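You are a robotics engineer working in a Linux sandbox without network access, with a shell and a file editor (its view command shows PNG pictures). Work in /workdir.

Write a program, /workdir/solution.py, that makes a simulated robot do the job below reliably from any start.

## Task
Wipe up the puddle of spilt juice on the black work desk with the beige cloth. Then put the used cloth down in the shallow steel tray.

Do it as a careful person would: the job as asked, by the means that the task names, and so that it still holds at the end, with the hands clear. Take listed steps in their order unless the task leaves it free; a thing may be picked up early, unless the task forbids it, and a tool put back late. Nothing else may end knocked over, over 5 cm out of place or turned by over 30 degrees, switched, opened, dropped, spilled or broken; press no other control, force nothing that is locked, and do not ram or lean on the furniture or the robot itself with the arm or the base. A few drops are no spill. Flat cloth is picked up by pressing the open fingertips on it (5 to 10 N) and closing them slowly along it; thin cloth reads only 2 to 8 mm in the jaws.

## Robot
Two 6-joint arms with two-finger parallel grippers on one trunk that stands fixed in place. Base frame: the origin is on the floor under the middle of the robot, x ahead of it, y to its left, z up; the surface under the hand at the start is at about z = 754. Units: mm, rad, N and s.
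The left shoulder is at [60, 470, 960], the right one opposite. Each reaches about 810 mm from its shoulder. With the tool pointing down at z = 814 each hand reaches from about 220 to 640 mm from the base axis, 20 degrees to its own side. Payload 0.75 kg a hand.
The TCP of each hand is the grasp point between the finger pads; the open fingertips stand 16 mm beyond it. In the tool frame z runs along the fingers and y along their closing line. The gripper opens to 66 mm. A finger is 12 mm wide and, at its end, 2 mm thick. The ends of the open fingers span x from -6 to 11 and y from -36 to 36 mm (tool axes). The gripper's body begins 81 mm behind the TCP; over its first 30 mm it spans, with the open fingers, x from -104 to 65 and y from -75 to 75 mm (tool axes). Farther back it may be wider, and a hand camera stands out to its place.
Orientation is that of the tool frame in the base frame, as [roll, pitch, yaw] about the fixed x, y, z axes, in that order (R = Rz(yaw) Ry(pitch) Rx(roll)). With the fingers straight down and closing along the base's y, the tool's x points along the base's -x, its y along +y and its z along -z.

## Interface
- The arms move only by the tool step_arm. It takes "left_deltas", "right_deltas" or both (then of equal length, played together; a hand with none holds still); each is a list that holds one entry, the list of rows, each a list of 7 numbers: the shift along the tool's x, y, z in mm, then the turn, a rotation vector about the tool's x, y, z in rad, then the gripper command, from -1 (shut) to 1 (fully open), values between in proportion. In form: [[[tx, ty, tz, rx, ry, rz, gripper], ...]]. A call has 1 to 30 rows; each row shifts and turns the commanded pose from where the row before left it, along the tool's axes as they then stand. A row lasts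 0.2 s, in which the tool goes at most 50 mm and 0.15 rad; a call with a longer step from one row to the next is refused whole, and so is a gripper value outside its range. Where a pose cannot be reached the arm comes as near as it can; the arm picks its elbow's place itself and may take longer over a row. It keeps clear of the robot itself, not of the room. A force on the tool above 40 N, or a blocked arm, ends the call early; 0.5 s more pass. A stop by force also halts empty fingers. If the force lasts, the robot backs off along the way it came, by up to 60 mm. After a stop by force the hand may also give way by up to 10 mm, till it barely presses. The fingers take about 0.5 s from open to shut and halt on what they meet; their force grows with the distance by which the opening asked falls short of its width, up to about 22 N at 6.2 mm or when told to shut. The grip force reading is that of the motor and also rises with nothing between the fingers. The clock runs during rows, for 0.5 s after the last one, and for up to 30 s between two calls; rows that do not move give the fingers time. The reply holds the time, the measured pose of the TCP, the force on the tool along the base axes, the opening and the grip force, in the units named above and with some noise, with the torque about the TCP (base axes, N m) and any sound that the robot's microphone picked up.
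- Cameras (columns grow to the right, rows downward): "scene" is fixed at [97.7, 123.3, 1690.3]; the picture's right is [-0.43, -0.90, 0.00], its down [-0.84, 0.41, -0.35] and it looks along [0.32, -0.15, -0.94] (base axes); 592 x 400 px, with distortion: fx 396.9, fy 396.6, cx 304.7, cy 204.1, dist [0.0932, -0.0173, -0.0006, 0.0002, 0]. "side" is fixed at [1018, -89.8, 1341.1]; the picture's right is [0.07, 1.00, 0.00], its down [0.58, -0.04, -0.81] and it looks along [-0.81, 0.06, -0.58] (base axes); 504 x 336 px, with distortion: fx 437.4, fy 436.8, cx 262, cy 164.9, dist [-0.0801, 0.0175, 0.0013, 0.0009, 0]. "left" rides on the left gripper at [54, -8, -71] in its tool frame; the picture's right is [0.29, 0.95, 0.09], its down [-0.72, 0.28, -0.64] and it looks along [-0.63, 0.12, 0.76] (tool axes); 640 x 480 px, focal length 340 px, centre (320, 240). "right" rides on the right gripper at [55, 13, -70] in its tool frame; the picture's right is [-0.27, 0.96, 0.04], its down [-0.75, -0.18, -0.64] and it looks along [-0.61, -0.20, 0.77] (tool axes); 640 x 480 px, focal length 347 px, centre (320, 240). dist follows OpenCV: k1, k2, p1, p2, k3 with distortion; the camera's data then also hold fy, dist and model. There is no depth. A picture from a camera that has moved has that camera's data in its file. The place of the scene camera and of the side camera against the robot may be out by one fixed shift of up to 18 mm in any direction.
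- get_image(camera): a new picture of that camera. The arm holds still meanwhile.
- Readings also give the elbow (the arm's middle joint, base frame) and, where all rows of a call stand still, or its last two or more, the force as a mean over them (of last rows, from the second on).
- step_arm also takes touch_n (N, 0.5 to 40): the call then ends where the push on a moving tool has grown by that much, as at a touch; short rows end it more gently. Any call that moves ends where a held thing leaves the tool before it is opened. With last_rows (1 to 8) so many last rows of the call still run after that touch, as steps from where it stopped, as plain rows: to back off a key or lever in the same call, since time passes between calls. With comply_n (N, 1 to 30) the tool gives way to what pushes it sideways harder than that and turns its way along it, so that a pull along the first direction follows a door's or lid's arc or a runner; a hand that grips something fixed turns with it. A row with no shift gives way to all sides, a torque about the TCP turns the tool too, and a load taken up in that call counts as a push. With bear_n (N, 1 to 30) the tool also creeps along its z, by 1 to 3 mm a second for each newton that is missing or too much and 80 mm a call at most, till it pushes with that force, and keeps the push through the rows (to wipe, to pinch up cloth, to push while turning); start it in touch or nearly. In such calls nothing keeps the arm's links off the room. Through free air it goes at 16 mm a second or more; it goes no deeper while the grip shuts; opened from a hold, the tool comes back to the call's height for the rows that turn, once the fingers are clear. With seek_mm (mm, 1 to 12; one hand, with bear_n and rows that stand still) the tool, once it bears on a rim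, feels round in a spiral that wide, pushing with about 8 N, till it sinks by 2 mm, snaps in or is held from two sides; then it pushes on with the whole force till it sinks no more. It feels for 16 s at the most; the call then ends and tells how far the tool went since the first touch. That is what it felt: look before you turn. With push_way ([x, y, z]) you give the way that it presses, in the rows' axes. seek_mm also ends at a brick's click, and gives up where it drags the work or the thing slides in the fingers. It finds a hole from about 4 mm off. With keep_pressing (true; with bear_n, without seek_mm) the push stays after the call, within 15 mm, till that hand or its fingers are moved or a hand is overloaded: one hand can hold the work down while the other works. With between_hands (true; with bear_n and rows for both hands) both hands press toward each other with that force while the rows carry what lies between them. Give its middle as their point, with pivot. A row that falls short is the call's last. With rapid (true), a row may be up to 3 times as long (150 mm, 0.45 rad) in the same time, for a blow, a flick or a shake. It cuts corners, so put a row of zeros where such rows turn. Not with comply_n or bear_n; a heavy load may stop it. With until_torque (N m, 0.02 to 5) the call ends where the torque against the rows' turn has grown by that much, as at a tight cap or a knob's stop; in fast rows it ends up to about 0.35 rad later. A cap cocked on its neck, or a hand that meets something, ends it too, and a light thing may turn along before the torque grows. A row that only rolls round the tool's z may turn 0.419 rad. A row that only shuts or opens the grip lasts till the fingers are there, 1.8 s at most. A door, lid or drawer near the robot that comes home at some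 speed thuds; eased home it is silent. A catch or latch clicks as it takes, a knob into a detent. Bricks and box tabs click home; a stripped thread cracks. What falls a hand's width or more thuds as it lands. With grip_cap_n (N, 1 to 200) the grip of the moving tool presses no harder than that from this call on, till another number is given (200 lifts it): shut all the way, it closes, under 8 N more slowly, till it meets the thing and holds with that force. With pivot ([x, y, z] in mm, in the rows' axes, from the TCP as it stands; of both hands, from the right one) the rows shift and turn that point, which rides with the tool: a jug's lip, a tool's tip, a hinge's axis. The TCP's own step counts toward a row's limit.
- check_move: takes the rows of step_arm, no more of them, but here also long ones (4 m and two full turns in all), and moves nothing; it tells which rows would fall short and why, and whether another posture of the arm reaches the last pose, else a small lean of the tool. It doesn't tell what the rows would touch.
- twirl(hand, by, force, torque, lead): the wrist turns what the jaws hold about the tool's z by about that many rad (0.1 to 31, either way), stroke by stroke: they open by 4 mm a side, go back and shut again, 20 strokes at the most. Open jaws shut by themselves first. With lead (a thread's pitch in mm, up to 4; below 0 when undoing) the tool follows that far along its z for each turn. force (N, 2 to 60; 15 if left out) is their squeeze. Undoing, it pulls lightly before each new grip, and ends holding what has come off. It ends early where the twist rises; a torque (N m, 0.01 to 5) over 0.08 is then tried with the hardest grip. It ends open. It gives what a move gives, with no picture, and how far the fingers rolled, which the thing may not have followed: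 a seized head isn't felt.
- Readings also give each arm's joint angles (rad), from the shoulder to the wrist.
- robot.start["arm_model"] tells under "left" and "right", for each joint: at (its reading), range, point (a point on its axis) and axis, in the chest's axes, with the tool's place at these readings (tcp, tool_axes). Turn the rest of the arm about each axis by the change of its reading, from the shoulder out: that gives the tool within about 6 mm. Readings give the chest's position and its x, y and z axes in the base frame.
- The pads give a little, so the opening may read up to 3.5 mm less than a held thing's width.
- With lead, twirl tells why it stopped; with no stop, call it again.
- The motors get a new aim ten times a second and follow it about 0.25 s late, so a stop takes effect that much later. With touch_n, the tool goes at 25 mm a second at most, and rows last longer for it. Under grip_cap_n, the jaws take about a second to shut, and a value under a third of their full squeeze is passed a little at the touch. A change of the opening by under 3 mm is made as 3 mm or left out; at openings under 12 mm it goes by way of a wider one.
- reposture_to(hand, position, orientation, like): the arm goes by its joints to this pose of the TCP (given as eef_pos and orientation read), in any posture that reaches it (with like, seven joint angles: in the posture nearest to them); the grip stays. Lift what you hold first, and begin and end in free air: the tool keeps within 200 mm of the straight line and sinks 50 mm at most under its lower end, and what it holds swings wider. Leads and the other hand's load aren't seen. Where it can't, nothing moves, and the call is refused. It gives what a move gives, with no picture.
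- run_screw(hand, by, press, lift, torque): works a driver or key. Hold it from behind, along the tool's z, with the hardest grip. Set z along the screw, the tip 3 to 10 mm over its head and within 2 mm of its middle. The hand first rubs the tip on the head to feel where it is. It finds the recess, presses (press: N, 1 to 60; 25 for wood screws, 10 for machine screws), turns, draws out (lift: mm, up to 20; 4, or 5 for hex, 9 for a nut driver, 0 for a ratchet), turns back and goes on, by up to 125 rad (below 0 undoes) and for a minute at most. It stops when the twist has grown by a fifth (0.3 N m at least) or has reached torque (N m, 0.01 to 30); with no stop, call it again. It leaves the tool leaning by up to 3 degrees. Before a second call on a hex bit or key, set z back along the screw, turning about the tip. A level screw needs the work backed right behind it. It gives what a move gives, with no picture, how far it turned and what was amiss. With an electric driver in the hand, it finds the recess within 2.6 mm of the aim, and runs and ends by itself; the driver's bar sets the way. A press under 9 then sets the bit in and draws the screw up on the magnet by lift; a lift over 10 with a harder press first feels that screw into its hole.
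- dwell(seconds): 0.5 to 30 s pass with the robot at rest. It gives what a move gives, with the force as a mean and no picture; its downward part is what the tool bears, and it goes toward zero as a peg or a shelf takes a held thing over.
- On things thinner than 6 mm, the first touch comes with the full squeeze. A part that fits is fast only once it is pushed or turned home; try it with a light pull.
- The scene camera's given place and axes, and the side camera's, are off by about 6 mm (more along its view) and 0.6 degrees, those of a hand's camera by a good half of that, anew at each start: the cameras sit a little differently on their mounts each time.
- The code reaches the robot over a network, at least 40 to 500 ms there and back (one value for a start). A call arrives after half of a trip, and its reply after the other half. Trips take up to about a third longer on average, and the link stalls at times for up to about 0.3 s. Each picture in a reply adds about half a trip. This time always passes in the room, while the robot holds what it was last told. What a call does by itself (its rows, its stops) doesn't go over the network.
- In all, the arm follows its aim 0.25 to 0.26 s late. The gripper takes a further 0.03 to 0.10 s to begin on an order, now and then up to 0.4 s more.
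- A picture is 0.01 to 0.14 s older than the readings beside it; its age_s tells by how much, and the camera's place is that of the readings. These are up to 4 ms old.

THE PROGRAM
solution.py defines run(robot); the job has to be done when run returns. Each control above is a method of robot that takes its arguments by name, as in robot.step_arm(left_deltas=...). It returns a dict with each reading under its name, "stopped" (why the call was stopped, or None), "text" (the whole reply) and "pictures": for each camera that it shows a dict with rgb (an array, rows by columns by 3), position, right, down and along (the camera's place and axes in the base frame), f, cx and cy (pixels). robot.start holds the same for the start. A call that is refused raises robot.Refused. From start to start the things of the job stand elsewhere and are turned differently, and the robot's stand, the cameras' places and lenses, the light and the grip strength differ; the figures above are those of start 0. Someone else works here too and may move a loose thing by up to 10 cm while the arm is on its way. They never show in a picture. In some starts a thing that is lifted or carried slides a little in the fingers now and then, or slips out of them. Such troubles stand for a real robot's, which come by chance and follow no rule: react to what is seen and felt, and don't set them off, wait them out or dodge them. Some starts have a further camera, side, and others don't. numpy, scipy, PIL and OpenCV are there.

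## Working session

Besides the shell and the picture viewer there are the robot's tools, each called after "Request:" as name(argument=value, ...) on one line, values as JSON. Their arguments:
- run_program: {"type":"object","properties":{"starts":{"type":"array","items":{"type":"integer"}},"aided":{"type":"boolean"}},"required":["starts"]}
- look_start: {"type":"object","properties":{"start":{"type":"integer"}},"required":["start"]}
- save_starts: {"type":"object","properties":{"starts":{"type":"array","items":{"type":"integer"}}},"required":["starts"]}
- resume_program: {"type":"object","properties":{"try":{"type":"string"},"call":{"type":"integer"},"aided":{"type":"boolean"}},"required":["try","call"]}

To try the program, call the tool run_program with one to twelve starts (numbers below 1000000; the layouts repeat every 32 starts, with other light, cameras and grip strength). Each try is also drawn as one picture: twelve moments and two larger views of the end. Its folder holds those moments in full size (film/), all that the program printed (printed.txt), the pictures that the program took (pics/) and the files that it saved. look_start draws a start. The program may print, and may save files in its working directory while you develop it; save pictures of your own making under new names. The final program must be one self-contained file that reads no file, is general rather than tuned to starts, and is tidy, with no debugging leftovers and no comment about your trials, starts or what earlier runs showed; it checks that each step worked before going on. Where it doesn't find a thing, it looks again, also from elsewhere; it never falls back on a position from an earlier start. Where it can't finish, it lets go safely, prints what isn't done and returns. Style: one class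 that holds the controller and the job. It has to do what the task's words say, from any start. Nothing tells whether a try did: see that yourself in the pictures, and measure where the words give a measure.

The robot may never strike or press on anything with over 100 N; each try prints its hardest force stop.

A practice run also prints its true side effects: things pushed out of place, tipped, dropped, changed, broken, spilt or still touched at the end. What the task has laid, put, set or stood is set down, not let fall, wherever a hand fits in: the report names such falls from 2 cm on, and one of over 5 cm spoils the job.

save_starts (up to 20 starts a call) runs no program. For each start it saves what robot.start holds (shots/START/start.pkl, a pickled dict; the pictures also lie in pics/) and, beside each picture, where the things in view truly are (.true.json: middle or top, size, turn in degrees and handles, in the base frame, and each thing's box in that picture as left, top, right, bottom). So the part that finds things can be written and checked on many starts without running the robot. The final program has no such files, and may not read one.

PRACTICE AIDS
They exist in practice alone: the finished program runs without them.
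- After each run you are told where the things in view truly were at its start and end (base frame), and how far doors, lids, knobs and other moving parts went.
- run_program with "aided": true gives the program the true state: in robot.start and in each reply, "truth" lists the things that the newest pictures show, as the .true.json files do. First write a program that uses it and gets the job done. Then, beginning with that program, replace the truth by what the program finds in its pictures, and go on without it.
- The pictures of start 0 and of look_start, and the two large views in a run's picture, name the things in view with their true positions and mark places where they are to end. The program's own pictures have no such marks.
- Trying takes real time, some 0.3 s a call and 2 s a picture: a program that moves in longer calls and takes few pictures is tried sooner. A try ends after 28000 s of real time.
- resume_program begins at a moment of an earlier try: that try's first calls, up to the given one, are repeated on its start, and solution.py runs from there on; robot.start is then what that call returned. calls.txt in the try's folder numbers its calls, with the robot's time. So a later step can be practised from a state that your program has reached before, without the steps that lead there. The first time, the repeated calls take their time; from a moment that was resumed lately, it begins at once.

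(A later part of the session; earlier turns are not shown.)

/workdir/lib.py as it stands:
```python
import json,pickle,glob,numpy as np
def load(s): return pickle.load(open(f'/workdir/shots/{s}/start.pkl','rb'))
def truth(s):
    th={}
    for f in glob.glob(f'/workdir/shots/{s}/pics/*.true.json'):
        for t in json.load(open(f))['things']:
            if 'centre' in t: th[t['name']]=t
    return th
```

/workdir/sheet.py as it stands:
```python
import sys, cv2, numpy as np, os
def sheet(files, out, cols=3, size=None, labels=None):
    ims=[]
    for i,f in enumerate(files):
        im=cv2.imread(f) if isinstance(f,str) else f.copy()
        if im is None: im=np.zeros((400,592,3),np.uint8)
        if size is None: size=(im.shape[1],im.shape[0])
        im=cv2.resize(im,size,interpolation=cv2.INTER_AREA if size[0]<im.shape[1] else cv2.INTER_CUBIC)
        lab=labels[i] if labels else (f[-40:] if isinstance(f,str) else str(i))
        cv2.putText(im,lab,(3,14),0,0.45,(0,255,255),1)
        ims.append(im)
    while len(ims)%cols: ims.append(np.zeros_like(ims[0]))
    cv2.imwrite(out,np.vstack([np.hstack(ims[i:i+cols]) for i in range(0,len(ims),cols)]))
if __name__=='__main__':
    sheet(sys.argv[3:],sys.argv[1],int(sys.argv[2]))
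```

View /workdir/view/a.png

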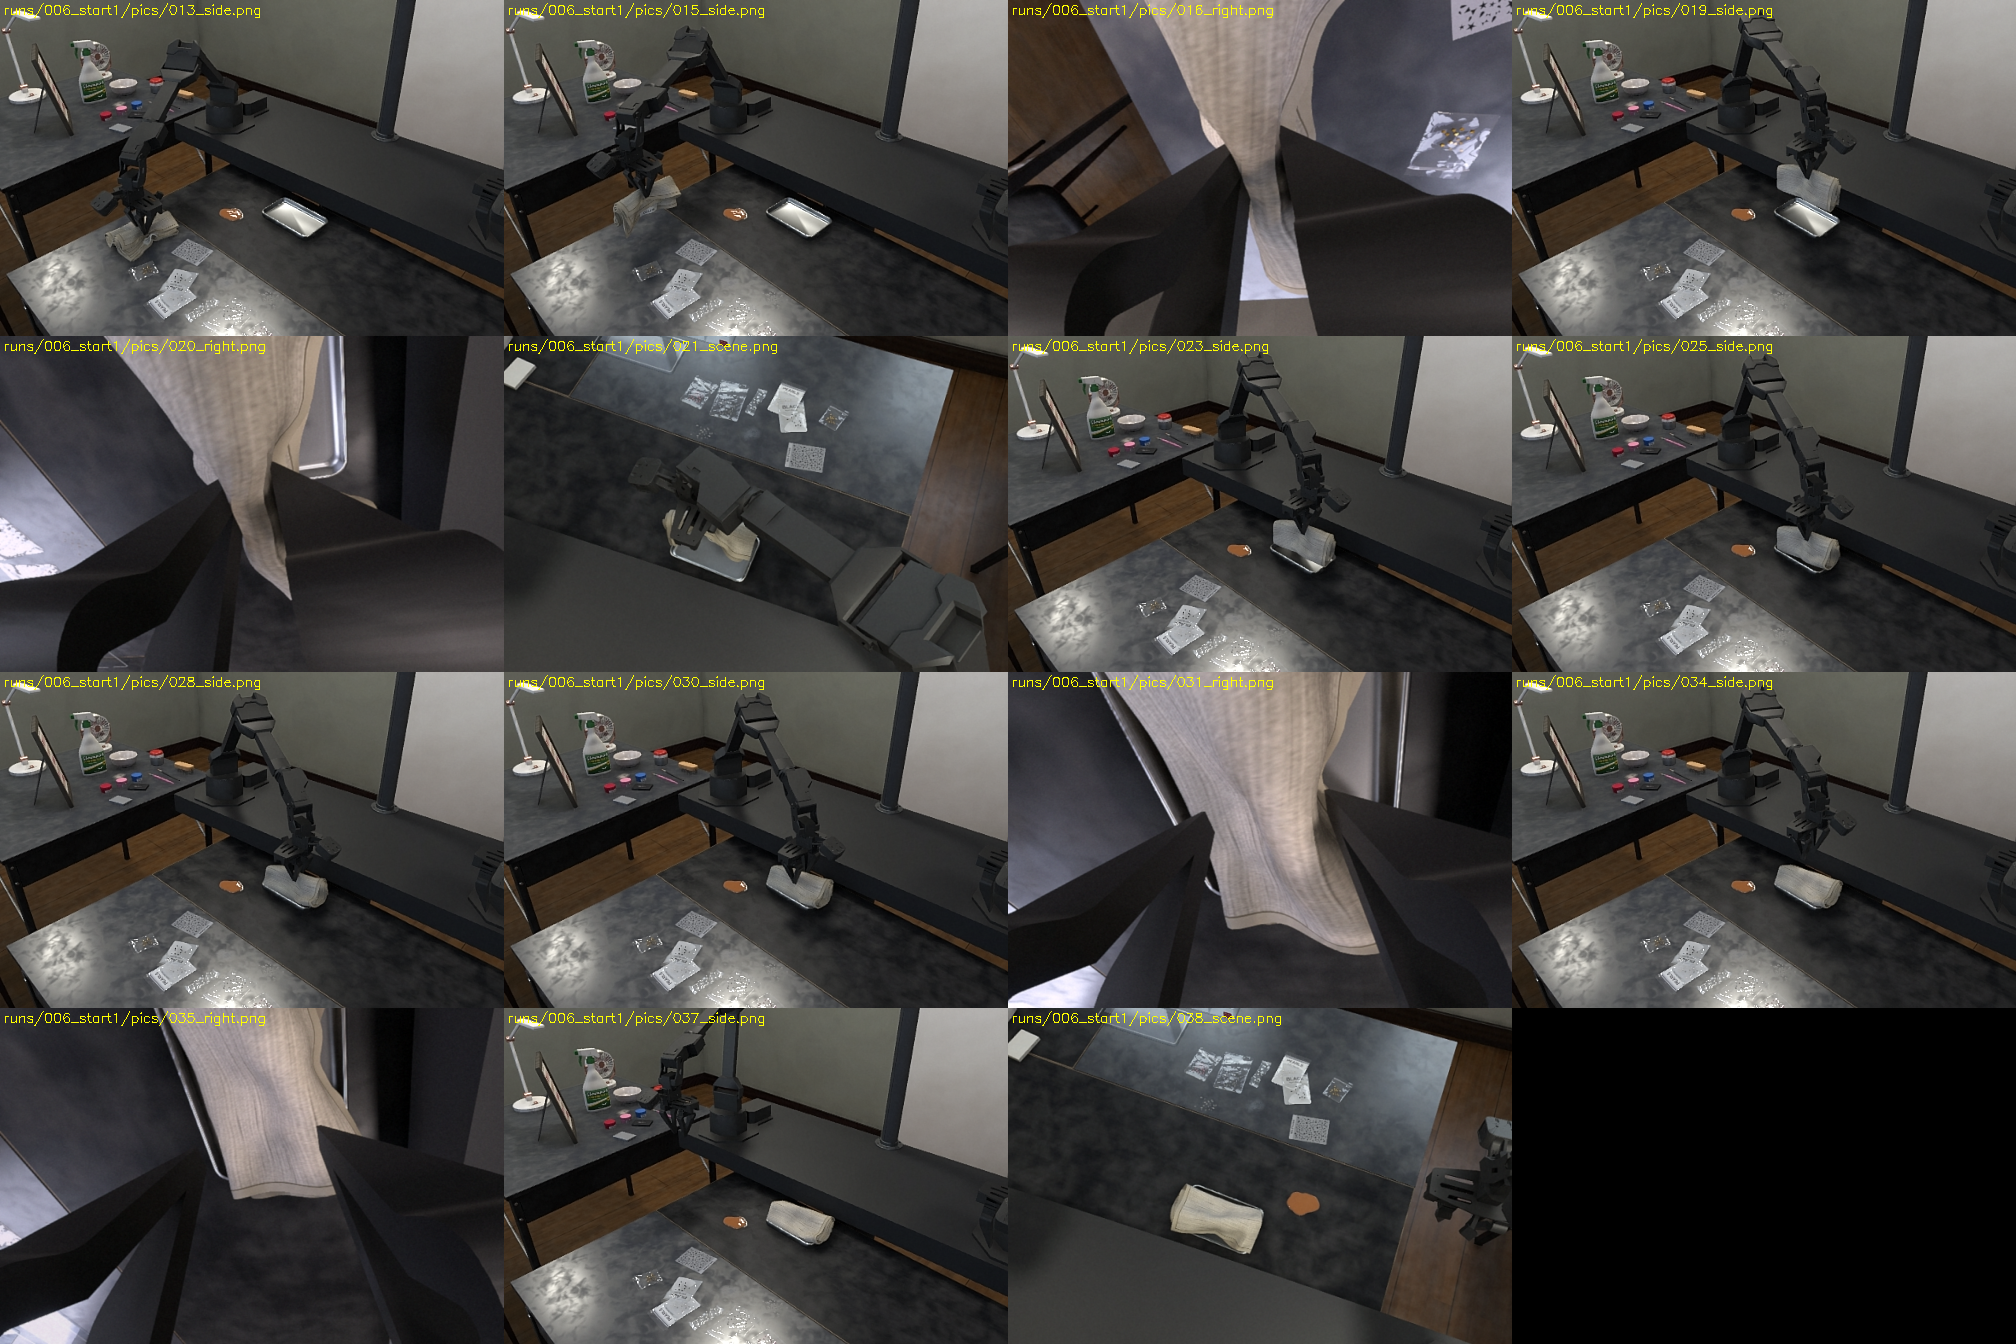

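```bash
cd /workdir && cat >> lib.py <<'E'
import cv2
def project(p,P):
    d=np.asarray(P,float)-p['position']
    z=d@p['along']; x=d@p['right']/z; y=d@p['down']/z
    if p.get('dist') is not None:
        k1,k2,p1,p2,k3=p['dist']; r=x*x+y*y; g=1+k1*r+k2*r*r+k3*r**3
        x,y=x*g+2*p1*x*y+p2*(r+2*x*x),y*g+p1*(r+2*y*y)+2*p2*x*y
    return np.stack([p['f']*x+p['cx'],p.get('fy',p['f'])*y+p['cy']],-1)
def trayrect(t,z=None,size=(160,100)):
    a=np.radians(t['yaw']);u=np.array([np.cos(a),np.sin(a)]);v=np.array([-u[1],u[0]])
    return np.array([[*(np.array(t['centre'][:2])+u*i*size[0]/2+v*j*size[1]/2),t['foot_top_z'][1] if z is None else z] for i,j in((1,1),(1,-1),(-1,-1),(-1,1))])
def loadpic(f):
    p=json.load(open(f[:-4]+'.json'))
    for k in('position','right','down','along','dist'):
        if k in p:p[k]=np.array(p[k],float)
    p['rgb']=cv2.imread(f)[:,:,::-1].copy(); return p
E
python3 - <<'E'
from lib import *
from sheet import sheet
ims=[];labs=[]
for s,c in [(0,'left'),(10,'left'),(13,'left'),(15,'left'),(19,'left'),(23,'left'),(25,'left'),(20,'left'),(1,'right'),(9,'right'),(10,'right'),(20,'right')]:
    d=load(s);th=truth(s);p=d['pictures'][c];im=p['rgb'][:,:,::-1].copy()
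    cv2.polylines(im,[project(p,trayrect(th['steel tool tray'])).round().astype(np.int32)],True,(0,255,0),1)
    for n in('beige cloth','nail sticker sheet'):
        cv2.polylines(im,[project(p,th[n]['corners']).round().astype(np.int32)],True,(0,255,0),1)
    ims.append(im);labs.append(f'{s} {c}')
sheet(ims,'view/a.png',4,(480,360),labs)
E
```

```text
(no output)
```

View /workdir/view/a.png

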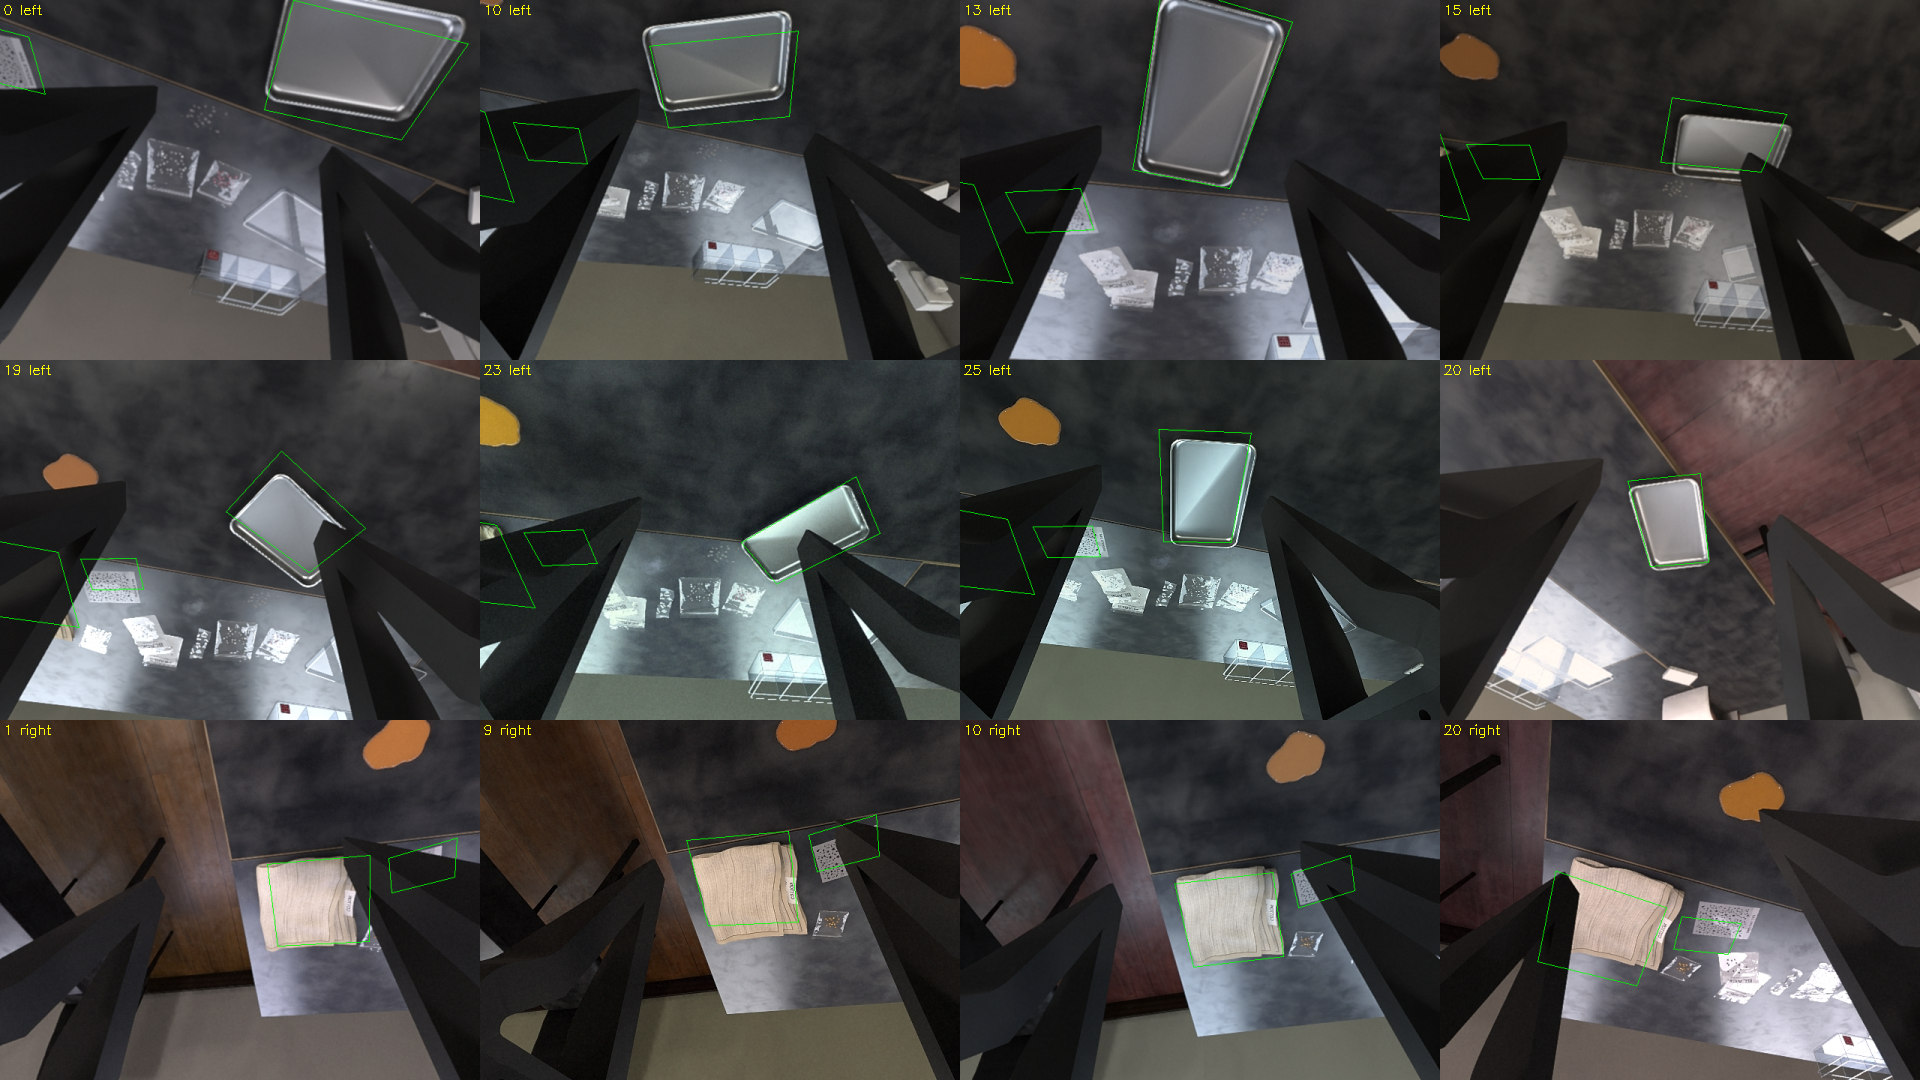

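Request:
save_starts(starts=[100,101,102,103,104,105,106,107,108,109,110,111,112,113,114,115,116,117,118,119])

```text
shots/100: start.pkl, pics/000_scene.true.json, pics/000_right.true.json, pics/000_left.true.json, pics/000_side.true.json
shots/101: start.pkl, pics/000_scene.true.json, pics/000_right.true.json, pics/000_left.true.json, pics/000_side.true.json
shots/102: start.pkl, pics/000_scene.true.json, pics/000_right.true.json, pics/000_left.true.json, pics/000_side.true.json
shots/103: start.pkl, pics/000_scene.true.json, pics/000_right.true.json, pics/000_left.true.json, pics/000_side.true.json
shots/104: start.pkl, pics/000_scene.true.json, pics/000_right.true.json, pics/000_left.true.json, pics/000_side.true.json
shots/105: start.pkl, pics/000_scene.true.json, pics/000_right.true.json, pics/000_left.true.json, pics/000_side.true.json
shots/106: start.pkl, pics/000_scene.true.json, pics/000_right.true.json, pics/000_left.true.json, pics/000_side.true.json
shots/107: start.pkl, pics/000_scene.true.json, pics/000_right.true.json, pics/000_left.true.json, pics/000_side.true.json
shots/108: start.pkl, pics/000_scene.true.json, pics/000_right.true.json, pics/000_left.true.json, pics/000_side.true.json
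shots/109: start.pkl, pics/000_scene.true.json, pics/000_right.true.json, pics/000_left.true.json, pics/000_side.true.json
shots/110: start.pkl, pics/000_scene.true.json, pics/000_right.true.json, pics/000_left.true.json, pics/000_side.true.json
shots/111: start.pkl, pics/000_scene.true.json, pics/000_right.true.json, pics/000_left.true.json, pics/000_side.true.json
shots/112: start.pkl, pics/000_scene.true.json, pics/000_right.true.json, pics/000_left.true.json, pics/000_side.true.json
shots/113: start.pkl, pics/000_scene.true.json, pics/000_right.true.json, pics/000_left.true.json, pics/000_side.true.json
shots/114: start.pkl, pics/000_scene.true.json, pics/000_right.true.json, pics/000_left.true.json, pics/000_side.true.json
shots/115: start.pkl, pics/000_scene.true.json, pics/000_right.true.json, pics/000_left.true.json, pics/000_side.true.json
shots/116: start.pkl, pics/000_scene.true.json, pics/000_right.true.json, pics/000_left.true.json, pics/000_side.true.json
shots/117: start.pkl, pics/000_scene.true.json, pics/000_right.true.json, pics/000_left.true.json, pics/000_side.true.json
shots/118: start.pkl, pics/000_scene.true.json, pics/000_right.true.json, pics/000_left.true.json, pics/000_side.true.json
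shots/119: start.pkl, pics/000_scene.true.json, pics/000_right.true.json, pics/000_left.true.json, pics/000_side.true.json
```

Request:
save_starts(starts=[120,121,122,123,124,125,126,127,128,129,130,131,132,133,134,135,136,137,138,139])

```text
shots/120: start.pkl, pics/000_scene.true.json, pics/000_right.true.json, pics/000_left.true.json, pics/000_side.true.json
shots/121: start.pkl, pics/000_scene.true.json, pics/000_right.true.json, pics/000_left.true.json, pics/000_side.true.json
shots/122: start.pkl, pics/000_scene.true.json, pics/000_right.true.json, pics/000_left.true.json, pics/000_side.true.json
shots/123: start.pkl, pics/000_scene.true.json, pics/000_right.true.json, pics/000_left.true.json, pics/000_side.true.json
shots/124: start.pkl, pics/000_scene.true.json, pics/000_right.true.json, pics/000_left.true.json, pics/000_side.true.json
shots/125: start.pkl, pics/000_scene.true.json, pics/000_right.true.json, pics/000_left.true.json, pics/000_side.true.json
shots/126: start.pkl, pics/000_scene.true.json, pics/000_right.true.json, pics/000_left.true.json, pics/000_side.true.json
shots/127: start.pkl, pics/000_scene.true.json, pics/000_right.true.json, pics/000_left.true.json, pics/000_side.true.json
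shots/128: start.pkl, pics/000_scene.true.json, pics/000_right.true.json, pics/000_left.true.json, pics/000_side.true.json
shots/129: start.pkl, pics/000_scene.true.json, pics/000_right.true.json, pics/000_left.true.json, pics/000_side.true.json
shots/130: start.pkl, pics/000_scene.true.json, pics/000_right.true.json, pics/000_left.true.json, pics/000_side.true.json
shots/131: start.pkl, pics/000_scene.true.json, pics/000_right.true.json, pics/000_left.true.json, pics/000_side.true.json
shots/132: start.pkl, pics/000_scene.true.json, pics/000_right.true.json, pics/000_left.true.json, pics/000_side.true.json
shots/133: start.pkl, 
shots/134: start.pkl, pics/000_scene.true.json, pics/000_right.true.json, pics/000_left.true.json, pics/000_side.true.json
shots/135: start.pkl, pics/000_scene.true.json, pics/000_right.true.json, pics/000_left.true.json, pics/000_side.true.json
shots/136: start.pkl, 
shots/137: start.pkl, pics/000_scene.true.json, pics/000_right.true.json, pics/000_left.true.json, pics/000_side.true.json
shots/138: start.pkl, 
shots/139: start.pkl, pics/000_scene.true.json, pics/000_right.true.json, pics/000_left.true.json, pics/000_side.true.json
```

```bash
cd /workdir; python3 - <<'E'
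from lib import *
from sheet import sheet
for s in range(100,140):
    d=load(s); th=truth(s)
    p=d['pictures']['scene']
    c=th.get('beige cloth',{}).get('centre');t=th.get('steel tool tray',{})
    def dd(c): 
        return None if c is None else [int(np.hypot(c[0]-60,c[1]-y)) for y in (470,-470)]
    print(s,s%32,len(d['pictures']),p['position'].round(),p['f'],'cloth',c,dd(c),'tray',t.get('centre'),t.get('yaw'),dd(t.get('centre')))
ims=[];labs=[]
xs=np.arange(1000,-100,-2.5);ys=np.arange(800,-1200,-2.5)
X,Y=np.meshgrid(xs,ys,indexing='ij')
for s in [0,5,14,21,133,136]:
    d=load(s);th=truth(s);p=d['pictures']['scene']
    uv=project(p,np.stack([X,Y,X*0+833],-1)).astype(np.float32)
    im=cv2.remap(p['rgb'][:,:,::-1],uv[...,0],uv[...,1],1)
    im=cv2.convertScaleAbs(im,alpha=1.6)
    for x in (0,100,200): cv2.line(im,(0,int((1000-x)/2.5)),(800,int((1000-x)/2.5)),(0,255,0),1)
    for y in (-600,600): cv2.line(im,(int((800-y)/2.5),300),(int((800-y)/2.5),440),(0,255,0),1)
    ims.append(im);labs.append(str(s))
sheet(ims,'view/a.png',2,None,labs)
E
```

```text
100 4 4 [  81.  165. 1640.] 376.5 cloth [557.0, -190.0, 758.0] [826, 570] tray [345.0, 179.0, 761.0] -20.0 [407, 708]
101 5 4 [ 237.   41. 1742.] 409.0 cloth [615.0, -112.0, 758.0] [804, 660] tray [252.0, 287.0, 761.0] 89.0 [265, 780]
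102 6 4 [  12. -130. 2010.] 543.8 cloth [617.0, -119.0, 755.0] [810, 658] tray [282.0, 261.0, 758.0] -153.0 [304, 763]
103 7 4 [ 121.  155. 1677.] 359.6 cloth [568.0, -126.0, 746.0] [783, 613] tray [308.0, 264.0, 750.0] -38.0 [322, 774]
104 8 4 [ 396. -111. 1638.] 538.4 cloth [628.0, -114.0, 753.0] [814, 670] tray [401.0, 152.0, 757.0] -176.0 [466, 709]
105 9 4 [ 287.  442. 2023.] 549.3 cloth [568.0, -251.0, 755.0] [881, 553] tray [310.0, 257.0, 758.0] 172.0 [328, 768]
106 10 4 [ 189.   13. 1665.] 426.2 cloth [586.0, -219.0, 752.0] [866, 582] tray [402.0, 140.0, 756.0] -70.0 [475, 699]
107 11 4 [ 463. -266. 1614.] 560.3 cloth [633.0, -131.0, 763.0] [830, 665] tray [378.0, 109.0, 766.0] -27.0 [481, 660]
108 12 4 [  49.  -32. 1640.] 374.8 cloth [601.0, -212.0, 753.0] [870, 599] tray [293.0, 66.0, 756.0] -131.0 [466, 584]
109 13 4 [ 706.   42. 1603.] 514.1 cloth [646.0, -126.0, 756.0] [835, 679] tray [432.0, 159.0, 759.0] -3.0 [484, 730]
110 14 4 [ 192.   -6. 1681.] 460.3 cloth [657.0, -138.0, 762.0] [852, 683] tray [354.0, 177.0, 765.0] 155.0 [415, 710]
111 15 4 [ 571.  109. 1692.] 537.8 cloth [609.0, -229.0, 755.0] [888, 599] tray [468.0, 216.0, 759.0] 93.0 [480, 798]
112 16 4 [ 438.   80. 1712.] 487.9 cloth [643.0, -199.0, 757.0] [887, 642] tray [284.0, 104.0, 760.0] -129.0 [429, 616]
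113 17 4 [ 500.  -74. 1671.] 358.4 cloth [628.0, -205.0, 749.0] [882, 626] tray [370.0, 100.0, 752.0] 140.0 [482, 648]
114 18 4 [ 414. -210. 1786.] 397.3 cloth [537.0, -179.0, 761.0] [805, 558] tray [241.0, 216.0, 764.0] -57.0 [311, 709]
115 19 4 [ 270.  346. 1640.] 417.8 cloth [644.0, -154.0, 759.0] [854, 664] tray [440.0, 233.0, 763.0] 62.0 [447, 799]
116 20 4 [ 521.  190. 1737.] 455.6 cloth [737.0, -251.0, 756.0] [989, 711] tray [341.0, 165.0, 759.0] 70.0 [414, 694]
117 21 4 [ 128. -300. 1761.] 442.7 cloth [589.0, -144.0, 757.0] [810, 621] tray [246.0, 343.0, 760.0] 3.0 [225, 834]
118 22 4 [ 106.   -6. 1629.] 456.2 cloth [610.0, -198.0, 760.0] [865, 613] tray [398.0, 168.0, 763.0] 11.0 [453, 722]
119 23 4 [ 567.   67. 1704.] 517.8 cloth [608.0, -195.0, 752.0] [861, 613] tray [457.0, 284.0, 755.0] -42.0 [438, 852]
120 24 4 [ 339. -312. 1668.] 512.4 cloth [645.0, -215.0, 758.0] [900, 638] tray [308.0, 114.0, 761.0] -87.0 [433, 634]
121 25 4 [ 347. -131. 1660.] 538.4 cloth [631.0, -225.0, 760.0] [899, 621] tray [466.0, 96.0, 763.0] -171.0 [552, 696]
122 26 4 [  58. -285. 1829.] 432.1 cloth [241.0, -1036.0, 766.0] [1516, 594] tray None None None
123 27 4 [  56.   -9. 1725.] 532.7 cloth [650.0, -196.0, 761.0] [889, 650] tray [287.0, 288.0, 764.0] 21.0 [290, 791]
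124 28 4 [ 578.  202. 1646.] 533.1 cloth [545.0, -177.0, 763.0] [808, 566] tray [310.0, 200.0, 766.0] -96.0 [367, 715]
125 29 4 [ 615. -593. 1825.] 468.9 cloth [552.0, -906.0, 765.0] [1461, 657] tray None None None
126 30 4 [ 209. -106. 1682.] 554.7 cloth [568.0, -224.0, 762.0] [860, 564] tray [345.0, 122.0, 765.0] -128.0 [449, 657]
127 31 4 [ 157.   -3. 1674.] 372.8 cloth [567.0, -210.0, 760.0] [848, 569] tray [315.0, 120.0, 763.0] -107.0 [433, 642]
128 0 4 [ 128.  -16. 1687.] 497.1 cloth [529.0, -280.0, 750.0] [884, 506] tray [398.0, 236.0, 753.0] 96.0 [411, 782]
129 1 4 [ 105. -100. 1674.] 339.7 cloth [558.0, -273.0, 749.0] [894, 535] tray [262.0, -15.0, 752.0] 87.0 [525, 497]
130 2 4 [ 205.  -52. 1701.] 554.7 cloth [609.0, -209.0, 761.0] [873, 607] tray [325.0, 196.0, 764.0] -33.0 [381, 716]
131 3 4 [ 429.  142. 1678.] 554.7 cloth [625.0, -162.0, 751.0] [847, 643] tray [381.0, 178.0, 755.0] -35.0 [433, 723]
132 4 4 [ 110.  -79. 1630.] 524.3 cloth [557.0, -190.0, 748.0] [826, 570] tray [345.0, 179.0, 751.0] -20.0 [407, 708]
133 5 4 [ 172.   21. 1725.] 528.5 cloth None None tray None None None
134 6 4 [ 140.  241. 1696.] 367.1 cloth [617.0, -120.0, 756.0] [811, 657] tray [282.0, 261.0, 759.0] -153.0 [304, 763]
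135 7 4 [ 620. -419. 1828.] 430.9 cloth [607.0, -922.0, 765.0] [1495, 709] tray [700.0, -462.0, 768.0] -83.0 [1130, 640]
136 8 4 [ 665.  249. 1733.] 528.0 cloth None None tray None None None
137 9 4 [  10.   37. 2042.] 543.8 cloth [568.0, -251.0, 758.0] [881, 553] tray [310.0, 257.0, 761.0] 172.0 [328, 768]
138 10 4 [ 634.  -86. 1640.] 458.3 cloth None None tray None None None
139 11 4 [ 578. -180. 1615.] 418.3 cloth [633.0, -131.0, 758.0] [830, 665] tray [378.0, 109.0, 761.0] -27.0 [481, 660]
```

View /workdir/view/a.png

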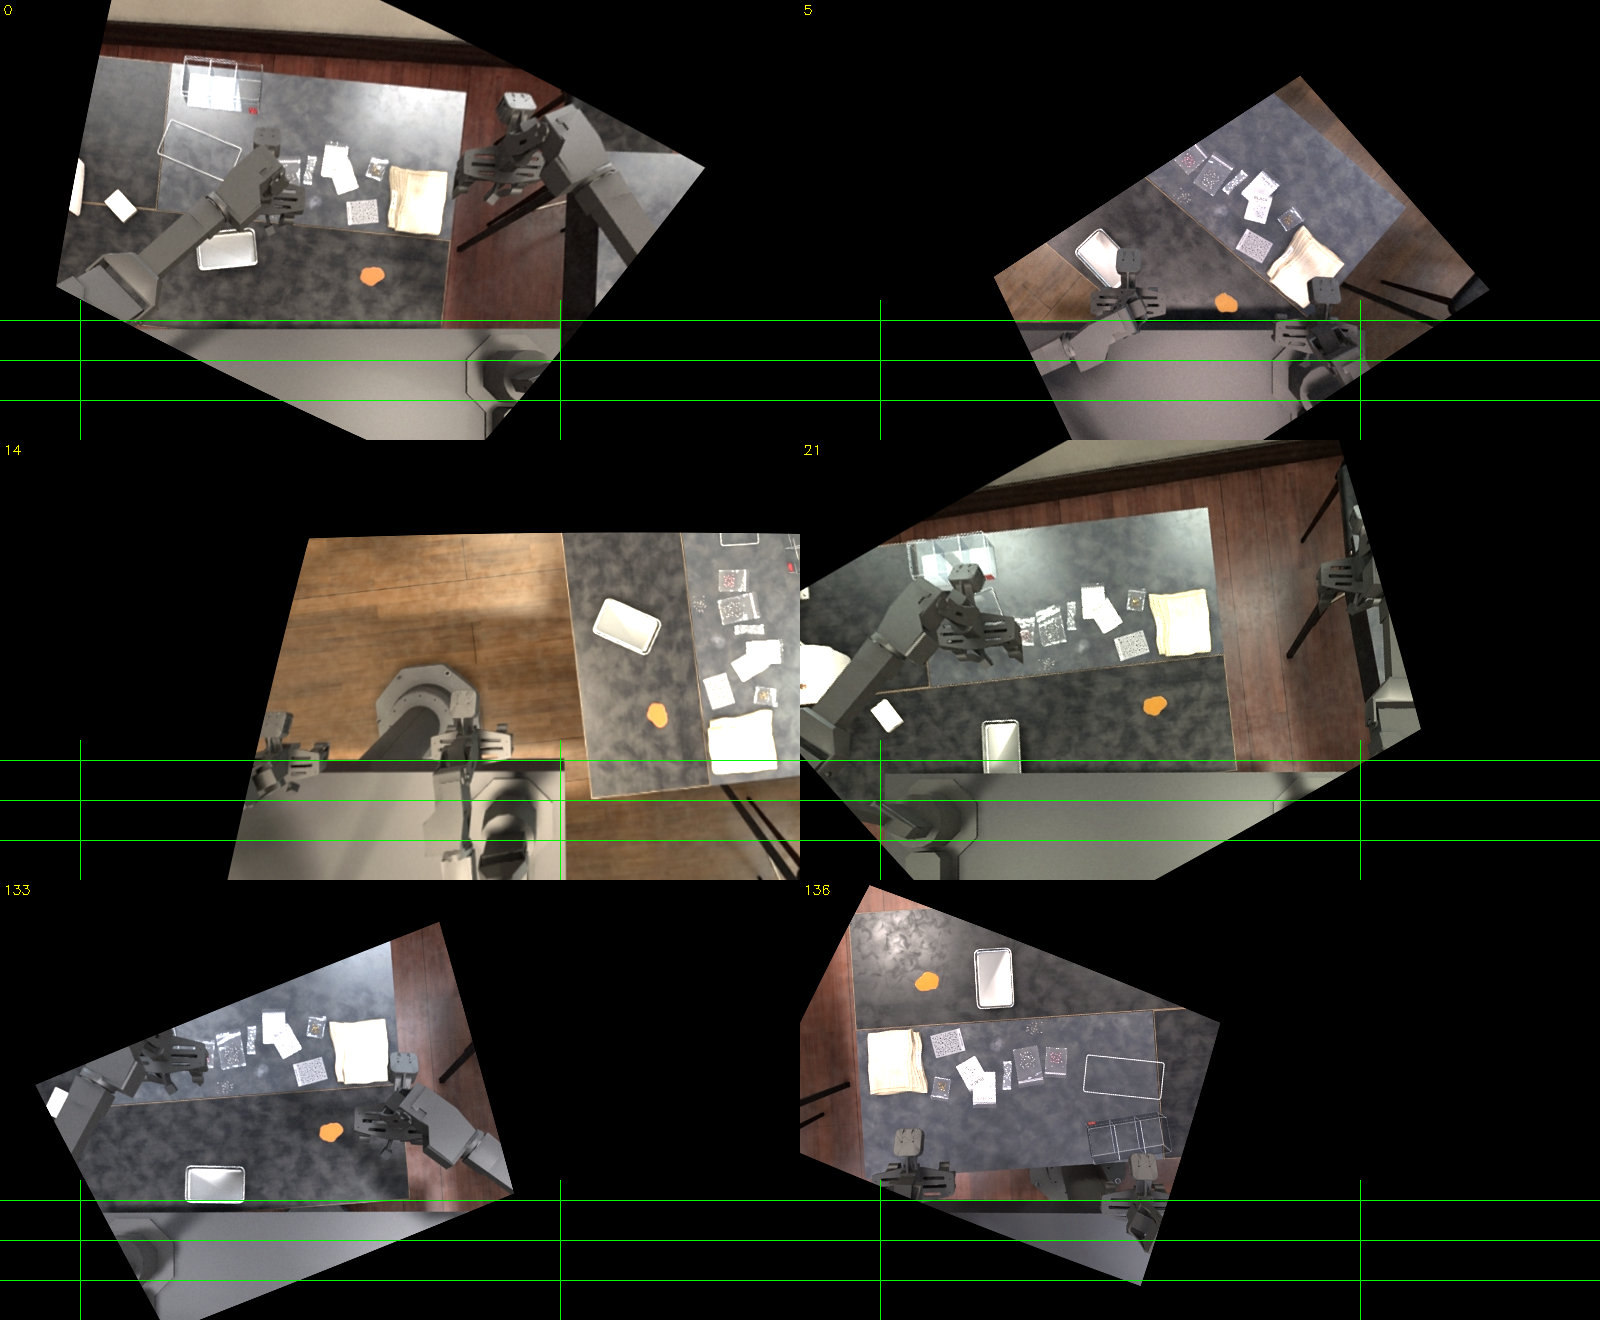

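```bash
cd /workdir && python3 - <<'E'
from lib import *
from sheet import sheet
import os
ims=[];labs=[]
S=sorted(int(s) for s in os.listdir('shots'))
def crop(p,t,z,half=(120,90),res=1.):
    a=np.radians(t['yaw']);u=np.array([np.cos(a),np.sin(a),0]);v=np.array([u[1],-u[0],0])
    I,J=np.meshgrid(np.arange(-half[0],half[0],res),np.arange(-half[1],half[1],res))
    P=np.array([*t['centre'][:2],z])+I[...,None]*u+J[...,None]*v
    uv=project(p,P).astype(np.float32)
    return cv2.remap(p['rgb'][:,:,::-1],uv[...,0],uv[...,1],cv2.INTER_CUBIC)
for s in S:
    th=truth(s)
    if 'steel tool tray' not in th: continue
    t=th['steel tool tray'];d=load(s)
    im=crop(d['pictures']['scene'],t,t['foot_top_z'][1]);cv2.rectangle(im,(40,40),(200,140),(0,255,0),1)
    ims.append(im);labs.append(str(s))
sheet(ims[:40],'view/a.png',8,None,labs)
a=cv2.imread('view/a.png')
b=np.hstack([cv2.resize(load(13)['pictures']['left']['rgb'][0:270,190:460,::-1],(640,640),interpolation=2),cv2.resize(load(10)['pictures']['left']['rgb'][0:240,200:440,::-1],(640,640),interpolation=2),cv2.resize(load(0)['pictures']['left']['rgb'][0:300,340:640,::-1],(640,640),interpolation=2)])
cv2.imwrite('view/a.png',np.vstack([a,b]))
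E
```

```text
(no output)
```

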